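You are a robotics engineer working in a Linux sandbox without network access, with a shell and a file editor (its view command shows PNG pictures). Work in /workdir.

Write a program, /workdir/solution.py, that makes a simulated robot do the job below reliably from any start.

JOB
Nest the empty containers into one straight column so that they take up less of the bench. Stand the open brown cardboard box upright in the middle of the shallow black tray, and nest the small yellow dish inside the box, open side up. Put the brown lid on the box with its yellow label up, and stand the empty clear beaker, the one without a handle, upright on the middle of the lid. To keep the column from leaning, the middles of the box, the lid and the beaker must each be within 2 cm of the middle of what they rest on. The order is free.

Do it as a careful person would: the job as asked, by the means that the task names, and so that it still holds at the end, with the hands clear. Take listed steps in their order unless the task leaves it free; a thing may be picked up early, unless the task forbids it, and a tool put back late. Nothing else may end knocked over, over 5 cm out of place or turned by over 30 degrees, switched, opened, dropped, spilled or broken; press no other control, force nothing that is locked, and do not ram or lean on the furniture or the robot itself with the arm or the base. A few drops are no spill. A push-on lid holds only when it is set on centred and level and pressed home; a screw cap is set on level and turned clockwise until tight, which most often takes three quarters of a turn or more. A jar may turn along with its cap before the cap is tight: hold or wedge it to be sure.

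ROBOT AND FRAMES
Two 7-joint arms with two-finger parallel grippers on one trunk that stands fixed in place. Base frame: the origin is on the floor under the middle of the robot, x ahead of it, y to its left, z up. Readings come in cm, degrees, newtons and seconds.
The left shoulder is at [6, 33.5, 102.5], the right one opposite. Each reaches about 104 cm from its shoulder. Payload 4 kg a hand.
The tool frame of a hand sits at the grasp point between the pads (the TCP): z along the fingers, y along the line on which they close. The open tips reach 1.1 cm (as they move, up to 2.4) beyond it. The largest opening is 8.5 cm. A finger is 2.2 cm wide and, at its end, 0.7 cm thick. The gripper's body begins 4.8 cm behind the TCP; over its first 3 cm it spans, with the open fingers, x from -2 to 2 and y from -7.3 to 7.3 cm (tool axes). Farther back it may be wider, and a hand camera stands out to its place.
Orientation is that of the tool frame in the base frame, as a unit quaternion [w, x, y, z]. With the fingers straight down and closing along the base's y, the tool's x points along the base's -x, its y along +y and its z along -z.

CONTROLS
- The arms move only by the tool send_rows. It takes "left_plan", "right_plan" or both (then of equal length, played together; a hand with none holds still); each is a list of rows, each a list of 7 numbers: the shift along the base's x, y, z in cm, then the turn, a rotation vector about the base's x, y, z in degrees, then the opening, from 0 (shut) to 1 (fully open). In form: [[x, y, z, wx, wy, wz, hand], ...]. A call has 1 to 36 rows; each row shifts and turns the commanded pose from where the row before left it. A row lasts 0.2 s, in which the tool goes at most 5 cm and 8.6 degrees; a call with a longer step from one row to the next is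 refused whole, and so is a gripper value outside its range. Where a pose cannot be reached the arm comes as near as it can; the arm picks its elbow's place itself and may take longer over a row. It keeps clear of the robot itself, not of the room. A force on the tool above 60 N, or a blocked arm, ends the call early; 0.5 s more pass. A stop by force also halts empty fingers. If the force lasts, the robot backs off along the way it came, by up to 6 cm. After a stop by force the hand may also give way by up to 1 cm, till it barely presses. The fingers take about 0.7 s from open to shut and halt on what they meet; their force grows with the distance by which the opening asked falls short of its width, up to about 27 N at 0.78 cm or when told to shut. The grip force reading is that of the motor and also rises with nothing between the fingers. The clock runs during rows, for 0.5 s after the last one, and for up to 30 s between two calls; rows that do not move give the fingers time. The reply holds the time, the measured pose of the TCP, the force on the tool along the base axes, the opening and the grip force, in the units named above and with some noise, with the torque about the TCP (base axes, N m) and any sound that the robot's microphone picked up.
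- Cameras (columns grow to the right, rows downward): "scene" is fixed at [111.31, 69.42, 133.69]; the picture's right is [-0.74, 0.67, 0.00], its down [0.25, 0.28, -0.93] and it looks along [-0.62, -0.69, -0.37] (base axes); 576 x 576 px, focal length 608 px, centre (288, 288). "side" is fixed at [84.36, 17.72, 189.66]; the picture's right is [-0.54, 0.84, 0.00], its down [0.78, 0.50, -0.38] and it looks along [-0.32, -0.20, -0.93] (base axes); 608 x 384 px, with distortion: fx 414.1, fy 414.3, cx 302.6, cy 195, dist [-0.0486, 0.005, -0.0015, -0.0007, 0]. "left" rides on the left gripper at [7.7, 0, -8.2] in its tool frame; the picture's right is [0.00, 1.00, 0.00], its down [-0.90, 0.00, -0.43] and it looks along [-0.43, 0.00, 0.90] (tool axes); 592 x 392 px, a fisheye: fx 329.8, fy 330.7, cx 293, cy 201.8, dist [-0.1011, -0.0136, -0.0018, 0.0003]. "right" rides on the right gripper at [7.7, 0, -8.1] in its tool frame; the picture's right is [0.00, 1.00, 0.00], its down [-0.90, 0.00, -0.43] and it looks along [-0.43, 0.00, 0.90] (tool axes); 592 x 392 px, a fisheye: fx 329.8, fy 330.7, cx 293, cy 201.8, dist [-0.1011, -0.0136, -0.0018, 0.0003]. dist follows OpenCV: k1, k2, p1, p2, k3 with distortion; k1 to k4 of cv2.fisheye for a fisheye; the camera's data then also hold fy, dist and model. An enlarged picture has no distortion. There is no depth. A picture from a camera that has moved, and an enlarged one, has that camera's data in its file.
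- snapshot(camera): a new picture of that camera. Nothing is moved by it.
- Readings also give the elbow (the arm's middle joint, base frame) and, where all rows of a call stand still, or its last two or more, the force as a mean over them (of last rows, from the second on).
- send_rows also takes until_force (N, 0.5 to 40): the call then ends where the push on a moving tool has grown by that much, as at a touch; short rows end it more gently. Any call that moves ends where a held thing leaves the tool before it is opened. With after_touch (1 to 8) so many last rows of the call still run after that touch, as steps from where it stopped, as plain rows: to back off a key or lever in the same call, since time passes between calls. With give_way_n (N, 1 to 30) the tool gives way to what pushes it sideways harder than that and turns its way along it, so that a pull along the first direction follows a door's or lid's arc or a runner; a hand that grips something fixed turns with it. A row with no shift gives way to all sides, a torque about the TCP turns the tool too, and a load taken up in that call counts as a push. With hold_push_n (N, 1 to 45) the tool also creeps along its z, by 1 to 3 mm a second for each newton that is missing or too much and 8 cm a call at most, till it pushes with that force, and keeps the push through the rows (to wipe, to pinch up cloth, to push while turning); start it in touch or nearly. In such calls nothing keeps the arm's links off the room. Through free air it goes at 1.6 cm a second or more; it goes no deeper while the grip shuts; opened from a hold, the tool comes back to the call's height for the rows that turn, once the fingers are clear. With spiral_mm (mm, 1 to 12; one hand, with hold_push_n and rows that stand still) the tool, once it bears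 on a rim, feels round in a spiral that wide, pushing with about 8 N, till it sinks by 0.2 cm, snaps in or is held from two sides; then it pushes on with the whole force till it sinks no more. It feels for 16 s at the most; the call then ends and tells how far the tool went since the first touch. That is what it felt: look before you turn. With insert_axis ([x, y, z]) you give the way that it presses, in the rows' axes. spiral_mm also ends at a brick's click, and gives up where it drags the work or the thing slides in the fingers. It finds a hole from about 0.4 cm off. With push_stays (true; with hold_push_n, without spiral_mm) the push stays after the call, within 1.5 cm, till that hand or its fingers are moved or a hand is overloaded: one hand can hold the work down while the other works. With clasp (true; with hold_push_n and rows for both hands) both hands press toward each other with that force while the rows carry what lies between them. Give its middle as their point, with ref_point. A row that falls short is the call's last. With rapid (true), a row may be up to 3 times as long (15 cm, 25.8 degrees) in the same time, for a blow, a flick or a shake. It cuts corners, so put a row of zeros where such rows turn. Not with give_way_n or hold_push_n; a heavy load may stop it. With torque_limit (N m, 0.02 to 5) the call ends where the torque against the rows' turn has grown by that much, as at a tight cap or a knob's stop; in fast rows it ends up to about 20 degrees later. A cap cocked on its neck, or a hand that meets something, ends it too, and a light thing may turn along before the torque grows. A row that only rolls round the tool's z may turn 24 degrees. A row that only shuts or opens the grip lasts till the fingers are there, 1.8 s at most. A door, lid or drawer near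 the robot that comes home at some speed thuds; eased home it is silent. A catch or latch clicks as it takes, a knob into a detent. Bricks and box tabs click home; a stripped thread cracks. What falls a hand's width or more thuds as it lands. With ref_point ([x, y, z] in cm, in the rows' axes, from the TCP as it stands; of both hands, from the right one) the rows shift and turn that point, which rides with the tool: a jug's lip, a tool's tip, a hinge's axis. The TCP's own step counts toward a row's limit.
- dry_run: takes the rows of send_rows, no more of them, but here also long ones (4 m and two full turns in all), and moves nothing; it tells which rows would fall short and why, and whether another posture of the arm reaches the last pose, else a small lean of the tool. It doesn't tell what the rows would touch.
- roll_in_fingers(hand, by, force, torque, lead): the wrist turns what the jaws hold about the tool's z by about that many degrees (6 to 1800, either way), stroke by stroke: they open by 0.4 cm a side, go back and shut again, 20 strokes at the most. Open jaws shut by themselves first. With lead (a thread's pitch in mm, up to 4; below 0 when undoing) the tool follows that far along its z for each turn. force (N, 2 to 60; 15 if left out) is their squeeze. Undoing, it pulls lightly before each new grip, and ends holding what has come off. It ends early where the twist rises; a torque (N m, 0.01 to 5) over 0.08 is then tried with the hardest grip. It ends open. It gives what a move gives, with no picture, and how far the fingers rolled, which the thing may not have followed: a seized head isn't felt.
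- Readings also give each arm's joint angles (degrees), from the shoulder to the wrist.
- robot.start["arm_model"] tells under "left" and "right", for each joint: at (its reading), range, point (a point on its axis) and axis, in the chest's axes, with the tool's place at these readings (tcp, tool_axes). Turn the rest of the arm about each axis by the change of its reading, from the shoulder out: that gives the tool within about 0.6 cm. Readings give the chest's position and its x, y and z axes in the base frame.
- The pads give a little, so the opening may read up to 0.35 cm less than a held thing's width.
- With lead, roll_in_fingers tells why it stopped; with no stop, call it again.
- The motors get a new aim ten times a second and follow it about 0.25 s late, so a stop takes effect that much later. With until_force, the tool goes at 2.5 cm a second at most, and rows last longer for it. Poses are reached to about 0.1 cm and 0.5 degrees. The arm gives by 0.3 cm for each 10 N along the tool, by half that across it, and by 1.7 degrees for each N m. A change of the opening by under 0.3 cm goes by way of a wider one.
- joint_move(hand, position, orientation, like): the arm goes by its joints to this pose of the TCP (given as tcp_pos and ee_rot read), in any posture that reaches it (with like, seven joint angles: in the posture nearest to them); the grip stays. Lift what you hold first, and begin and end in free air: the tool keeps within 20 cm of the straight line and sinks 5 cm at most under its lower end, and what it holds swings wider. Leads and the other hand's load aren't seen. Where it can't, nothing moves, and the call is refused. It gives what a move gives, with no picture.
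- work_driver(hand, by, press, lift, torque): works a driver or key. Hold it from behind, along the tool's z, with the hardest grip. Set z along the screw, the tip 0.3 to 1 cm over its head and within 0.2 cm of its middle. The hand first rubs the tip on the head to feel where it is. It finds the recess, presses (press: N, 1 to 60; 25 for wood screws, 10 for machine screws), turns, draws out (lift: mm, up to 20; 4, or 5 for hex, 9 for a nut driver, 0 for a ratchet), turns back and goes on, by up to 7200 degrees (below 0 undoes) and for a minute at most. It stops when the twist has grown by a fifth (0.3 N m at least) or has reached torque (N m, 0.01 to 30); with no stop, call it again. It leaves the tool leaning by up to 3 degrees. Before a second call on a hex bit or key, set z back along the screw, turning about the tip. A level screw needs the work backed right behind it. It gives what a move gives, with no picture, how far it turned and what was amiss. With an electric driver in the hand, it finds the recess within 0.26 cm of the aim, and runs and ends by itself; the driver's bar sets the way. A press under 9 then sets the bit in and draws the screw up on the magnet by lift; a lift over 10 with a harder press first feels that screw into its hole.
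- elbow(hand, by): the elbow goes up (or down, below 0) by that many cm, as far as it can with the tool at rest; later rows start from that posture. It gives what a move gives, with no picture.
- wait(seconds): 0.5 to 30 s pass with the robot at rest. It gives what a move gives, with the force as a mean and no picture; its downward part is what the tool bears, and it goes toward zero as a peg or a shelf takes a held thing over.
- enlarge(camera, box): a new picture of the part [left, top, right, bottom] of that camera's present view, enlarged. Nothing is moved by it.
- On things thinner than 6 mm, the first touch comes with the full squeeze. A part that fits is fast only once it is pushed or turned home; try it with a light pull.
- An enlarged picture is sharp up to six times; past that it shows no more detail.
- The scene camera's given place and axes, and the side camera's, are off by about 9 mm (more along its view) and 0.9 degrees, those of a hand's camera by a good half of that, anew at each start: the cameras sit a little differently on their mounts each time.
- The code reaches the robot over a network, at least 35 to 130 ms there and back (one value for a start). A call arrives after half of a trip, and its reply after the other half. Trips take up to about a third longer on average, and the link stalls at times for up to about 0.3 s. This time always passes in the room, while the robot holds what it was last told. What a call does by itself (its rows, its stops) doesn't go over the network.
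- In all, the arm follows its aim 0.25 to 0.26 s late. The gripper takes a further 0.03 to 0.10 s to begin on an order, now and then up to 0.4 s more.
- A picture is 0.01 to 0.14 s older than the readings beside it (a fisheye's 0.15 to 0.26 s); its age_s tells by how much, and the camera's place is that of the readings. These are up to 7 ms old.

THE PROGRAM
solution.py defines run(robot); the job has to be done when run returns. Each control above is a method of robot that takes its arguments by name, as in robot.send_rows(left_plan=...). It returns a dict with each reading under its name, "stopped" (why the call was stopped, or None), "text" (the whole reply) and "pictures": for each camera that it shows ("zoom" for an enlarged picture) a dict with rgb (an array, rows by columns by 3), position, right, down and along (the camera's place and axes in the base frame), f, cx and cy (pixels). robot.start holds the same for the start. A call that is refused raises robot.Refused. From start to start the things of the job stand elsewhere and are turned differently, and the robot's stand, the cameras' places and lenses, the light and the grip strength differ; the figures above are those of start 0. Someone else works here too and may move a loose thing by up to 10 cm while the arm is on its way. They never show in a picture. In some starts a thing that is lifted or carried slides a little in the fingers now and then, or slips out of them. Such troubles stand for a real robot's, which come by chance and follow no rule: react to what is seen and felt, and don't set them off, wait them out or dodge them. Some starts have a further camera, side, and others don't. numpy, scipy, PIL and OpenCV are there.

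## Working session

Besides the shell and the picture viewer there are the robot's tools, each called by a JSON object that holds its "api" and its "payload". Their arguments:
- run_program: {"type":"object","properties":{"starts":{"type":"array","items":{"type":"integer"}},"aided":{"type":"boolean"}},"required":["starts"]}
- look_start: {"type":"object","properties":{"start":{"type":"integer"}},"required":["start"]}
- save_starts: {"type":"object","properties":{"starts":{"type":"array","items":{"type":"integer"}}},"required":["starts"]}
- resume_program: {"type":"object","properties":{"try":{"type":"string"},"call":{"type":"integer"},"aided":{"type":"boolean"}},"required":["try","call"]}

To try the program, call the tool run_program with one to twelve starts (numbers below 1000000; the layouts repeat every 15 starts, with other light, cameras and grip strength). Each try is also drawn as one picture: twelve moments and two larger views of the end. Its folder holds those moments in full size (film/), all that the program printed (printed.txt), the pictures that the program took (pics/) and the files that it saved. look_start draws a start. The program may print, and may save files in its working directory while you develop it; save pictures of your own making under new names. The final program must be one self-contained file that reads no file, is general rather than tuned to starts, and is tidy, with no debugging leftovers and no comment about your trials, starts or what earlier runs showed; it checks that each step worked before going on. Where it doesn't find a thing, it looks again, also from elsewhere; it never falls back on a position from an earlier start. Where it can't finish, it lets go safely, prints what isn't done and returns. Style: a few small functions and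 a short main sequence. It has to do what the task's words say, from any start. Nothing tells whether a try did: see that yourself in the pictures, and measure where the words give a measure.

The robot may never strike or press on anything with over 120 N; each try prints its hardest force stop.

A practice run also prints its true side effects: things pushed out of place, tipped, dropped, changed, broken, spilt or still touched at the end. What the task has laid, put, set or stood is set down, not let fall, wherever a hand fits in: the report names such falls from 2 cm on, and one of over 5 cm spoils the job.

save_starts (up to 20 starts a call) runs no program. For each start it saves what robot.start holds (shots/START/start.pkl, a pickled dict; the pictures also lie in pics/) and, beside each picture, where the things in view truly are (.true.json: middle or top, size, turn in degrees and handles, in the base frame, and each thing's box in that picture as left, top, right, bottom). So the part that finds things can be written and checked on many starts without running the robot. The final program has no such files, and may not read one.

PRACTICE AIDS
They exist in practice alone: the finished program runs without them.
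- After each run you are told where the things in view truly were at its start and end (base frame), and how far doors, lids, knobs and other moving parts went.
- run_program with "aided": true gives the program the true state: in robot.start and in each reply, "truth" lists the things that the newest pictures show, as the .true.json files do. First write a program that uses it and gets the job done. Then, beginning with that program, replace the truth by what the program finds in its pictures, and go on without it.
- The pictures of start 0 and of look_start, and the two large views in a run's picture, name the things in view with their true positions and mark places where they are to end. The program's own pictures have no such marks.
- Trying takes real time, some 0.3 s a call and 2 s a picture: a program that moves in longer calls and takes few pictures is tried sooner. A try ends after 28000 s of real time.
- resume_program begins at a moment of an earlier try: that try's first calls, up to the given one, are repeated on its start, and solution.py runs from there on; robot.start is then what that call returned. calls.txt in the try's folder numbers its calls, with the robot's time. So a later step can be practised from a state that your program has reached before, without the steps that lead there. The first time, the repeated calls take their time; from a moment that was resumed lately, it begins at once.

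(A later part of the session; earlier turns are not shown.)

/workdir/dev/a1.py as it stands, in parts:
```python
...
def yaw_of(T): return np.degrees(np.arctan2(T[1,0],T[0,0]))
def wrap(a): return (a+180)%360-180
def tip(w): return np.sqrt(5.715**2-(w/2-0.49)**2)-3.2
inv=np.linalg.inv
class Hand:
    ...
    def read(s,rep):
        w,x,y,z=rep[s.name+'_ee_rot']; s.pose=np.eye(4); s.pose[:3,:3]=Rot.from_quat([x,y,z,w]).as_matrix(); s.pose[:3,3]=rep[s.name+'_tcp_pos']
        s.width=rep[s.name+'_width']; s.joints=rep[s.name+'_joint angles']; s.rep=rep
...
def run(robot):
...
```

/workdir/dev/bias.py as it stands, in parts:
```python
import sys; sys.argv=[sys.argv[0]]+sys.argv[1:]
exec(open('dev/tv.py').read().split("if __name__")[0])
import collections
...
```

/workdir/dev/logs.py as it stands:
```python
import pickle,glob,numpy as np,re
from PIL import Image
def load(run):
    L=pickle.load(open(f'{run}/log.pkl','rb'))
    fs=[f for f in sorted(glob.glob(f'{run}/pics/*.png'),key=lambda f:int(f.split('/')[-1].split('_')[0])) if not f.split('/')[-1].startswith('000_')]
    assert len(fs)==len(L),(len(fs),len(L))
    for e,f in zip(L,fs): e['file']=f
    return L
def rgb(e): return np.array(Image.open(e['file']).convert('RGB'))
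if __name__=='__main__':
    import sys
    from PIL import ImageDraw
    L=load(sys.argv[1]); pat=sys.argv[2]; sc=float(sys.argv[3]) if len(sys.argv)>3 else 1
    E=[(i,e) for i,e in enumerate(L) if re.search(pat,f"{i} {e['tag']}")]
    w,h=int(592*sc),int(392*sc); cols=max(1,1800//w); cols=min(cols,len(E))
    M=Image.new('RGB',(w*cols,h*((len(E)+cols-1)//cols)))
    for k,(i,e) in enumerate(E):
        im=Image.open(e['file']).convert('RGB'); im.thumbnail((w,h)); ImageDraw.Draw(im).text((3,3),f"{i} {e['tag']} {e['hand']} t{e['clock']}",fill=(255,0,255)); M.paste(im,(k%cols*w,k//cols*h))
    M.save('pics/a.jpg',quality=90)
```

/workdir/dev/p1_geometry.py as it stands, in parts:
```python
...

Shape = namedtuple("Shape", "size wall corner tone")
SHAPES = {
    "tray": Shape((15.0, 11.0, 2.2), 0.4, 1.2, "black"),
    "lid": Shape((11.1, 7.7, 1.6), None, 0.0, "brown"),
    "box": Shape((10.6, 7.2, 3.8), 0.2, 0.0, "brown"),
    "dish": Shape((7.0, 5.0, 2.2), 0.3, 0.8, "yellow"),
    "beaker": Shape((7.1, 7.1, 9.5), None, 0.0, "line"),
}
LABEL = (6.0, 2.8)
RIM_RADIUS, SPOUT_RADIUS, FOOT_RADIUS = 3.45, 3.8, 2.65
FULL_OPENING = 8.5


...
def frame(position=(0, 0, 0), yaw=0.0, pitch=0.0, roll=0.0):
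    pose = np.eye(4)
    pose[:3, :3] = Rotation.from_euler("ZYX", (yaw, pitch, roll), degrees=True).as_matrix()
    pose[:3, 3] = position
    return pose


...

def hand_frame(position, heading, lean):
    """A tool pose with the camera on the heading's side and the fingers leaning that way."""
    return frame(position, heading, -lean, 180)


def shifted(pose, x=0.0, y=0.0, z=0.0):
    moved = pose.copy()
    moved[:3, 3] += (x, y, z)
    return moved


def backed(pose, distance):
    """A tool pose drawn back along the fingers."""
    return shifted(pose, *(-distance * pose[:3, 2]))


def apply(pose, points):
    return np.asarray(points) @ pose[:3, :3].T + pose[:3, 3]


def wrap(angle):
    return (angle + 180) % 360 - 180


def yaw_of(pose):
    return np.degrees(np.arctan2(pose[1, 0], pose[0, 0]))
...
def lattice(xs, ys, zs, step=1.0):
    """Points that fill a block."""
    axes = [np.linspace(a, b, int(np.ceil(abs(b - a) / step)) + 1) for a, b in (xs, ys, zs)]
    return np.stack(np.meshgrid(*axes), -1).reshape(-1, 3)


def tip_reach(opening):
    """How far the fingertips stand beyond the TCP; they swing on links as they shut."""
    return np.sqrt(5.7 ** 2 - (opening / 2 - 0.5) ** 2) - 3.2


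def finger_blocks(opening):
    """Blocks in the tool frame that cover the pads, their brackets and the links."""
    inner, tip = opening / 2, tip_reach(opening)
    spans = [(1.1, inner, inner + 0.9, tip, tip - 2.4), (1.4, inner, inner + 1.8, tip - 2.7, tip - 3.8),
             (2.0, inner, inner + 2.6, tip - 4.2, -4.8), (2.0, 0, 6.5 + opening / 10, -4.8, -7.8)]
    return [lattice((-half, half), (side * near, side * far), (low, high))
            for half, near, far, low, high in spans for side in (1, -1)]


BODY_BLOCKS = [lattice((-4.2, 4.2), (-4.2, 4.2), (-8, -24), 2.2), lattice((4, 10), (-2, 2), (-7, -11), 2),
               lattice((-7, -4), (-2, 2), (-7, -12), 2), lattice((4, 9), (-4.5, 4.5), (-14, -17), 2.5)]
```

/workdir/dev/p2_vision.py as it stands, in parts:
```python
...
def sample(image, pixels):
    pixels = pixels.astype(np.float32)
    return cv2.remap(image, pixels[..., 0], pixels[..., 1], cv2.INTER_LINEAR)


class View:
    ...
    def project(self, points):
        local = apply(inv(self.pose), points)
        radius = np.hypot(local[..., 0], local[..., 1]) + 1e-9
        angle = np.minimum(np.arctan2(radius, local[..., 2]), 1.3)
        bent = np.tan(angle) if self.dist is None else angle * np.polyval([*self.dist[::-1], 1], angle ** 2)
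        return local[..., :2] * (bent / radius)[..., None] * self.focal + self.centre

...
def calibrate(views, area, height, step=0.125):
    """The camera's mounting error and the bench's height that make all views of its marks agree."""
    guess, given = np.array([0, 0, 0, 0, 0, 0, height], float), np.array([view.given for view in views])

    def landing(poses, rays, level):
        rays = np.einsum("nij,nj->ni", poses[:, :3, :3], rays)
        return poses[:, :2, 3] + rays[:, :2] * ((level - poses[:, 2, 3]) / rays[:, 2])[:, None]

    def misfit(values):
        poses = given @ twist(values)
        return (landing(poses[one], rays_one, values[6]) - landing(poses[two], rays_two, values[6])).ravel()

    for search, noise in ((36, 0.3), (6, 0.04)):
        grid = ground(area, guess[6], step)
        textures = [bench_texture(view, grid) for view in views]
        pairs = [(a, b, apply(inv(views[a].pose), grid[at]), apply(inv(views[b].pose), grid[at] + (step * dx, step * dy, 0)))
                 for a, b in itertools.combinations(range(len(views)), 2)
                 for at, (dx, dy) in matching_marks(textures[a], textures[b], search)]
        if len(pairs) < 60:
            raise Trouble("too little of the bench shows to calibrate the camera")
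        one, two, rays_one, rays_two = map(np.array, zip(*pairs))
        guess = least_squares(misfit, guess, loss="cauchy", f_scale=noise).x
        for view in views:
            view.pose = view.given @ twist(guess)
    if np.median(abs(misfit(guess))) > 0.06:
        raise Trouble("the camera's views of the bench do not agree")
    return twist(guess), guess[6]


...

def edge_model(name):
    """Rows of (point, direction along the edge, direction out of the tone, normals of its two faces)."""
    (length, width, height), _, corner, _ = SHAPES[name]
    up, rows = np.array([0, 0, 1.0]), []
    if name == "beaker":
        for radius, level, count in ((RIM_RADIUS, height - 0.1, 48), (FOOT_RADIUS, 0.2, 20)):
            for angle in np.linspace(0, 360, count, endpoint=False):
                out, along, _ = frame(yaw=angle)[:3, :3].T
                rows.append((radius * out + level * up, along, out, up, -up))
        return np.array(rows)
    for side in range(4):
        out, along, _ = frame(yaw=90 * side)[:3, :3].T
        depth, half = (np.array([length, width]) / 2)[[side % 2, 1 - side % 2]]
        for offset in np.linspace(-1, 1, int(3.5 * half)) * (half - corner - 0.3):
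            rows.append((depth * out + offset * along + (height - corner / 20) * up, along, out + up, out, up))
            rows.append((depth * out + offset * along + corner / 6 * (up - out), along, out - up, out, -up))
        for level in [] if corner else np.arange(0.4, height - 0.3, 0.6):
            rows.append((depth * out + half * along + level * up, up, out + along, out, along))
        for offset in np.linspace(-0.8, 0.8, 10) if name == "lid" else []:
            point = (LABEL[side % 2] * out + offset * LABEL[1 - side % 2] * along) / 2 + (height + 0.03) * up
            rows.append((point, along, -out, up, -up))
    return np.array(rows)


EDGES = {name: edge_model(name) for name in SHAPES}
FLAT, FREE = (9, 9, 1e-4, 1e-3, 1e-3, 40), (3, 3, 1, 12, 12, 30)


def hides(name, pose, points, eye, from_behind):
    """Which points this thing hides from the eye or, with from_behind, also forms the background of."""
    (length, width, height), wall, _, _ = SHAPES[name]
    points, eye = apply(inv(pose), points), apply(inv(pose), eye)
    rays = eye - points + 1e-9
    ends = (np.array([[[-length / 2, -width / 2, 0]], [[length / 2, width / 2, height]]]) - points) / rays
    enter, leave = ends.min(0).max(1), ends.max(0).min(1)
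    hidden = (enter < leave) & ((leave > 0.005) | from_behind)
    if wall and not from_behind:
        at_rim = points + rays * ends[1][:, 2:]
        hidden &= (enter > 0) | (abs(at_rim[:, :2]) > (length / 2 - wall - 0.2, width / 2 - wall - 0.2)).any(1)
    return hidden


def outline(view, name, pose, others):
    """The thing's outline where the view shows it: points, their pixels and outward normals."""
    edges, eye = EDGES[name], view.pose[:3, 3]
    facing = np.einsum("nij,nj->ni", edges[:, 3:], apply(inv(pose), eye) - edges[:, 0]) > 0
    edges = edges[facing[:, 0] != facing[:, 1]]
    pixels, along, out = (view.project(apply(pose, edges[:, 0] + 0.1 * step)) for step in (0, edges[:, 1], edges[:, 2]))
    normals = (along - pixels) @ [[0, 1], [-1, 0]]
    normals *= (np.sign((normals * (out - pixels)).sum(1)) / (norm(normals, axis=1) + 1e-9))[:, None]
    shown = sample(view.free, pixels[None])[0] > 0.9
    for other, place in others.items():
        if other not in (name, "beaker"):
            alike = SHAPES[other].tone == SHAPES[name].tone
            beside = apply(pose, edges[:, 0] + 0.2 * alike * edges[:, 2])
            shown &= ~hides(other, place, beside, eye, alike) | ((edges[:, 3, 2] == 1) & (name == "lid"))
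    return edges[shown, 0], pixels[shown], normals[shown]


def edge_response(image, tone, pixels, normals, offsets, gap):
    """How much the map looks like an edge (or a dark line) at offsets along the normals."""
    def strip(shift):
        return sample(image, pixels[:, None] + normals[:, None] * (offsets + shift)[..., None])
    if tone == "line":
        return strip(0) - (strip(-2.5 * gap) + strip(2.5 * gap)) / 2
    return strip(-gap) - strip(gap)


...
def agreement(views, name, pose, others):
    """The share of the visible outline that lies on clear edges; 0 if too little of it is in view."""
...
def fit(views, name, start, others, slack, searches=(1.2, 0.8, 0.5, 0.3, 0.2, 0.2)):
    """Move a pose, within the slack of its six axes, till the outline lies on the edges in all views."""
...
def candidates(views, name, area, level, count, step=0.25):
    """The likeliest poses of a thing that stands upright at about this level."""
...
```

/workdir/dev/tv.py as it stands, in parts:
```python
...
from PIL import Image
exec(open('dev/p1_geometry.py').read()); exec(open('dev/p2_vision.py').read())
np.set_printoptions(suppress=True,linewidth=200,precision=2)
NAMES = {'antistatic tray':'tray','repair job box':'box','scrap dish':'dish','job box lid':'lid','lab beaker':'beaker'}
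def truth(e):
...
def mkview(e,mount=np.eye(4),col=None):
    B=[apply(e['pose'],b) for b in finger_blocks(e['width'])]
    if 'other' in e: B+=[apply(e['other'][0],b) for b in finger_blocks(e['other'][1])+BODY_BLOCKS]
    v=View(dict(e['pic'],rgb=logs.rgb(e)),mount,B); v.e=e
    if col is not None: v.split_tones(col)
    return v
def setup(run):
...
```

```bash
cd /workdir; python3 - <<'EOF'
import re
p=open('dev/p1_geometry.py').read()
p=p.replace('''Shape = namedtuple("Shape", "size wall corner tone")
SHAPES = {
    "tray": Shape((15.0, 11.0, 2.2), 0.4, 1.2, "black"),
    "lid": Shape((11.1, 7.7, 1.6), None, 0.0, "brown"),
    "box": Shape((10.6, 7.2, 3.8), 0.2, 0.0, "brown"),
    "dish": Shape((7.0, 5.0, 2.2), 0.3, 0.8, "yellow"),
    "beaker": Shape((7.1, 7.1, 9.5), None, 0.0, "line"),
}
LABEL = (6.0, 2.8)
RIM_RADIUS, SPOUT_RADIUS, FOOT_RADIUS = 3.45, 3.8, 2.65
FULL_OPENING = 8.5
''','''# The wall's thickness (None: treated as solid), the radii of the rim, the foot and the corners, and the colour.
Shape = namedtuple("Shape", "size wall radii tone")
SHAPES = {
    "tray": Shape((15.0, 11.0, 2.2), 0.4, (0.25, 0.55, 1.2), "black"),
    "lid": Shape((11.1, 7.7, 1.6), None, (0, 0, 0), "brown"),
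    "box": Shape((10.6, 7.2, 3.8), 0.2, (0, 0, 0), "brown"),
    "dish": Shape((7.0, 5.0, 2.2), 0.3, (0.1, 0.75, 0.8), "yellow"),
    "beaker": Shape((7.1, 7.1, 9.5), None, (0, 0, 0), "line"),
}
LABEL, RIM_RADIUS, SPOUT_RADIUS = (6.0, 2.8), 3.45, 3.8

# From the bottom up: what each thing rests on, how high above that one's foot, and how far off its middle it may be.
COLUMN = {"box": ("tray", 0.4, 1.5), "dish": ("box", 0.2, 2.2), "lid": ("box", 2.4, 1.0), "beaker": ("lid", 1.65, 1.2)}

# The width gripped, the opening before that, the fingertips' heights above the foot (the best first),
# and the hand's headings, each with its place along the thing. The dish is pinched by an end wall.
FULL_OPENING = 8.5
Grip = namedtuple("Grip", "width opening heights places")
GRIPS = {
    "box": Grip(7.2, FULL_OPENING, (2.0, 2.6), [(0, 0), (180, 0)]),
    "dish": Grip(0.3, 2.6, (1.1,), list(itertools.product((90, -90), (3.35, -3.35)))),
    "lid": Grip(7.7, FULL_OPENING, (0.25, 0.7), [(0, 0), (180, 0)]),
    "beaker": Grip(7.1, FULL_OPENING, (6.0,), [(side + turn, 0) for side in (0, 180) for turn in range(-40, 41, 20)]),
}

# The stretch of bench that is searched (x from, x to, y from, y to), a first guess of its height,
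# and the left hand's places for looking it over (x, y, height above it, heading, lean).
AREA, BENCH_GUESS = (40, 94, -64, 64), 86.0
SURVEY = [(56, 24, 24, -125, 5), (62, 30, 22, -65, 25), (58, 8, 24, -10, 25), (56, 20, 20, 50, 10),
          (60, 25, 17, 0, 0), (55, 25, 19, 0, 45), (58, 38, 24, 0, 30)]
''')
p=p.replace('''def backed(pose, distance):
    """A tool pose drawn back along the fingers."""
    return shifted(pose, *(-distance * pose[:3, 2]))


''','''def coordinates(pose):
    """The arguments of hand_frame that give this tool pose."""
    yaw, pitch, roll = Rotation.from_matrix(pose[:3, :3] * (1, -1, -1)).as_euler("ZYX", degrees=True)
    return np.array([*pose[:3, 3], yaw, -pitch, roll])


''')
p=p.replace('''def hand_frame(position, heading, lean):
    """A tool pose with the camera on the heading's side and the fingers leaning that way."""
    return frame(position, heading, -lean, 180)
''','''def hand_frame(x, y, z, heading, lean, roll=0.0):
    """A tool pose with the camera on the heading's side and the fingers leaning that way."""
    return frame((x, y, z), heading, -lean, 180 + roll)
''')
p=p.replace('''def wrap(angle):
    return (angle + 180) % 360 - 180


''','''def apart(first, second):
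    """The level distance between two poses."""
    return norm(first[:2, 3] - second[:2, 3])


''')
p=p[:p.index('def finger_blocks')]+'''def finger_blocks(opening):
    """Blocks in the tool frame that cover the pads, their brackets and the links."""
    inner, tip = opening / 2, tip_reach(opening)
    spans = [(1.1, inner, inner + 0.9, tip, tip - 2.4, 0.5), (1.4, inner, inner + 1.8, tip - 2.7, tip - 3.8, 1),
             (2.0, inner, inner + 2.6, tip - 4.2, -4.8, 1.4), (2.0, 0, 6.5 + opening / 10, -4.8, -7.8, 2)]
    return [lattice((-half, half), (side * near, side * far), (low, high), step)
            for half, near, far, low, high, step in spans for side in (1, -1)]


def hand_points(opening):
    """Points in the tool frame that fill the fingers, the gripper's body and the camera."""
    return np.vstack([*finger_blocks(opening), lattice((-4.2, 4.2), (-4.2, 4.2), (-8, -16), 2.8),
                      lattice((4, 10), (-2, 2), (-7, -11), 2), lattice((-7, -4), (-2, 2), (-7, -12), 2.5),
                      lattice((4, 9), (-4.5, 4.5), (-14, -17), 3)])


def thing_points(name):
    length, width, height = SHAPES[name].size
    return lattice((-length / 2, length / 2), (-width / 2, width / 2), (0, height), 2.5)


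def outside(name, pose, points):
    """How far points lie beside a thing's walls, and how far above its top."""
    (length, width, height), (x, y, z) = SHAPES[name].size, apply(inv(pose), points).T
    beside = np.hypot(x, y) - SPOUT_RADIUS if name == "beaker" else np.maximum(abs(x) - length / 2, abs(y) - width / 2)
    return beside, z - height


def gap(name, pose, points):
    """The least distance of points from a thing, which may be hollow; below zero where they touch it."""
    (_, _, height), wall, _, _ = SHAPES[name]
    beside, above = outside(name, pose, points)
    within = np.minimum(-beside, above + height) - (wall or np.inf)
    return np.maximum.reduce([beside, above, within]).min()
'''
open('dev/p1_geometry.py','w').write(p)

v=open('dev/p2_vision.py').read()
a=v.index('def edge_model'); b=v.index('def hides')
v=v[:a]+'''def edge_model(name):
    """Rows of (point, direction of the edge, direction out of the tone, normals of its two faces, radius)."""
    (length, width, height), _, (rim, foot, corner), _ = SHAPES[name]
    up, one = np.array([0, 0, 1.0]), np.ones(3)
    if name == "beaker":
        axes = [frame(yaw=yaw)[:3, :2].T for yaw in range(0, 360, 6)]
        return np.array([(RIM_RADIUS * out + (height - 0.1) * up, along, out, up, -up, 0 * one) for out, along in axes])
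    rows = []
    for side in range(4):
        out, along, _ = frame(yaw=90 * side)[:3, :3].T
        depth, half = (np.array([length, width]) / 2)[[side % 2, 1 - side % 2]]
        for offset in np.linspace(-1, 1, int(3.5 * half)) * (half - corner - 0.3):
            rows.append(((depth - rim) * out + offset * along + (height - rim) * up, along, out + up, out, up, rim * one))
            rows.append(((depth - foot) * out + offset * along + foot * up, along, out - up, out, -up, foot * one))
        for level in [] if corner else np.arange(0.4, height - 0.3, 0.6):
            rows.append((depth * out + half * along + level * up, up, out + along, out, along, 0 * one))
        for offset in np.linspace(-0.8, 0.8, 10) if name == "lid" else []:
            point = (LABEL[side % 2] * out + offset * LABEL[1 - side % 2] * along) / 2 + (height + 0.03) * up
            rows.append((point, along, -out, up, -up, 0 * one))
    return np.array(rows)


EDGES = {name: edge_model(name) for name in SHAPES}
# How far a fit may move a pose along and about x, y and z.
FREE, LEVEL, STANDING = (3, 3, 1, 12, 12, 30), (3, 3, 1, 1e-3, 1e-3, 30), (3, 3, 1e-4, 1e-3, 1e-3, 30)
HELD = (0.5, 0.1, 0.3, 1, 4, 1)


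'''+v[b:]
a=v.index('def outline'); b=v.index('def edge_response')
v=v[:a]+'''def outline(view, name, pose, others):
    """The thing's outline where the view shows it: points, their pixels and outward normals."""
    edges, eye = EDGES[name], view.pose[:3, 3]
    rays = apply(inv(pose), eye) - edges[:, 0]
    facing = np.einsum("nij,nj->ni", edges[:, 3:5], rays) > 0
    points, along, out, face, _, radius = edges.transpose(1, 0, 2)
    across = np.cross(along, rays)
    across *= (np.sign((across * out).sum(1)) / norm(across, axis=1))[:, None]
    points = points + radius * across
    pixels, ahead, beyond = view.project(apply(pose, [points, points + 0.1 * along, points + 0.1 * across]))
    normals = (ahead - pixels) @ [[0, 1], [-1, 0]]
    normals *= (np.sign((normals * (beyond - pixels)).sum(1)) / (norm(normals, axis=1) + 1e-9))[:, None]
    shown = (facing[:, 0] != facing[:, 1]) & (sample(view.free, pixels[None])[0] > 0.9)
    for other, place in others.items():
        if other not in (name, "beaker"):
            alike = SHAPES[other].tone == SHAPES[name].tone
            hidden = hides(other, place, apply(pose, points + 0.25 * alike * across), eye, alike)
            shown &= ~hidden | ((face[:, 2] == 1) & (name == "lid"))
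    return points[shown], pixels[shown], normals[shown]


'''+v[b:]
v=v.replace('''f_scale=noise).x''','''f_scale=noise, max_nfev=60).x''')
v+='''

def guesses(views, name, area, bench):
    """Poses to start fits from: standing on the bench, then resting higher up, then tilted."""
    upright = []
    for level in (0, 2, 4):
        for pose in candidates(views, name, area, bench + level, 4):
            upright.append(pose)
            yield pose
    for pose, (pitch, roll) in itertools.product(upright[::2], ((18, 0), (-18, 0), (0, 22), (0, -22))):
        yield pose @ frame((0, 0, 0.8), 0, pitch, roll)


def best_fit(views, name, starts, others):
    """The fit that agrees best with the views, or None if none does well enough."""
    best, best_share = None, LEAST_AGREEMENT[name]
    for start in starts:
        pose = fit(views, name, fit(views, name, start, others, STANDING, (1.2, 0.8)), others, FREE)
        share = agreement(views, name, pose, others)
        if share > best_share:
            best, best_share = pose, share + 0.03
        if best_share > 0.9:
            break
    return best
'''
v=v.replace('''HELD = (0.5, 0.1, 0.3, 1, 4, 1)
''','''HELD = (0.5, 0.1, 0.3, 1, 4, 1)
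LEAST_AGREEMENT = {"tray": 0.65, "lid": 0.7, "box": 0.7, "dish": 0.7, "beaker": 0.55}
''')
open('dev/p2_vision.py','w').write(v)
t=open('dev/tv.py').read()
t=t.replace("NAMES = {","def wrap(a): return (a+180)%360-180\nFLAT=STANDING\nNAMES = {").replace("    if 'other' in e: B+=[apply(e['other'][0],b) for b in finger_blocks(e['other'][1])+BODY_BLOCKS]\n","")
open('dev/tv.py','w').write(t)
EOF
python3 dev/tv.py runs/007_start0 runs/007_start5; python3 - <<'EOF'
import cProfile,pstats,sys
sys.argv=['x']
exec(open('dev/tv.py').read().split("if __name__")[0])
cProfile.run("setup('runs/007_start0')",'/tmp/prof'); pstats.Stats('/tmp/prof').sort_stats('tottime').print_stats(8)
EOF
```

```text
runs/007_start0 cal 19.7s [(array([0.18, 0.31], dtype=float32), np.float64(86.02)), (array([0.14, 0.28], dtype=float32), np.float64(86.01))]
   tray [0.98 0.98 0.98 0.43] [-0.1  -0.01 -0.   -0.01  0.  ] free [-0.09 -0.   -0.03  0.    0.37] 0.9s
   lid [1.   0.43 0.36 0.25] [-0.07 -0.07  0.    0.09  0.  ] free [-0.08 -0.06  0.08  0.04  0.78] 0.8s
   box [1.   1.   0.64 0.54] [-0.07 -0.05  0.    0.03  0.  ] free [-0.06 -0.    0.05 -0.06  1.2 ] 1.1s
   dish [0.98 0.98 0.34 0.11] [-0.04 -0.03  0.   -0.18  0.  ] free [ 0.02 -0.05  0.1  -0.17  1.29] 1.2s
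   beaker [0.86 0.41 0.23 0.21] [  0.08  -0.07   0.05 179.43   0.  ] free [-0.    0.01 -0.02 18.45  0.55] 0.5s
runs/007_start5 cal 17.2s [(array([0.2 , 0.32], dtype=float32), np.float64(85.95)), (array([0.19, 0.32], dtype=float32), np.float64(86.05))]
   tray [0.98 0.97 0.97 0.43] [ 0.04  0.03 -0.    0.02  0.  ] free [ 0.05  0.02 -0.02  0.02  0.28] 1.1s
   lid [1.   0.35 0.24 0.16] [ 0.06 -0.05  0.   -0.04  0.  ] free [ 0.03 -0.01  0.11 -0.04  0.43] 1.0s
   box [1.   1.   1.   0.64] [ 0.02 -0.   -0.    0.02  0.  ] free [ 0.04  0.06 -0.1   0.16  1.97] 1.2s
   dish [0.97 0.97 0.53 0.17] [ 0.1  -0.03 -0.    0.29  0.  ] free [ 0.11  0.03 -0.09  0.58  1.15] 0.9s
   beaker [0.86 0.38 0.35 0.12] [   0.06    0.16    0.05 -178.61    0.  ] free [  0.2    0.1   -0.03 -99.     0.76] 0.4s
Mon Dec 21 18:05:12 2026    /tmp/prof

         271469 function calls (270947 primitive calls) in 9.460 seconds

   Ordered by: internal time
   List reduced from 672 to 8 due to restriction <8>

   ncalls  tottime  percall  cumtime  percall filename:lineno(function)
     3360    2.711    0.001    2.711    0.001 {matchTemplate}
      140    0.976    0.007    1.317    0.009 <string>:26(project)
       14    0.548    0.039    0.582    0.042 <string>:33(free_of)
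       84    0.381    0.005    0.381    0.005 {goodFeaturesToTrack}
     6812    0.311    0.000    0.313    0.000 <string>:86(apply)
        2    0.151    0.075    0.812    0.406 <string>:70(bench_colour_in)
```

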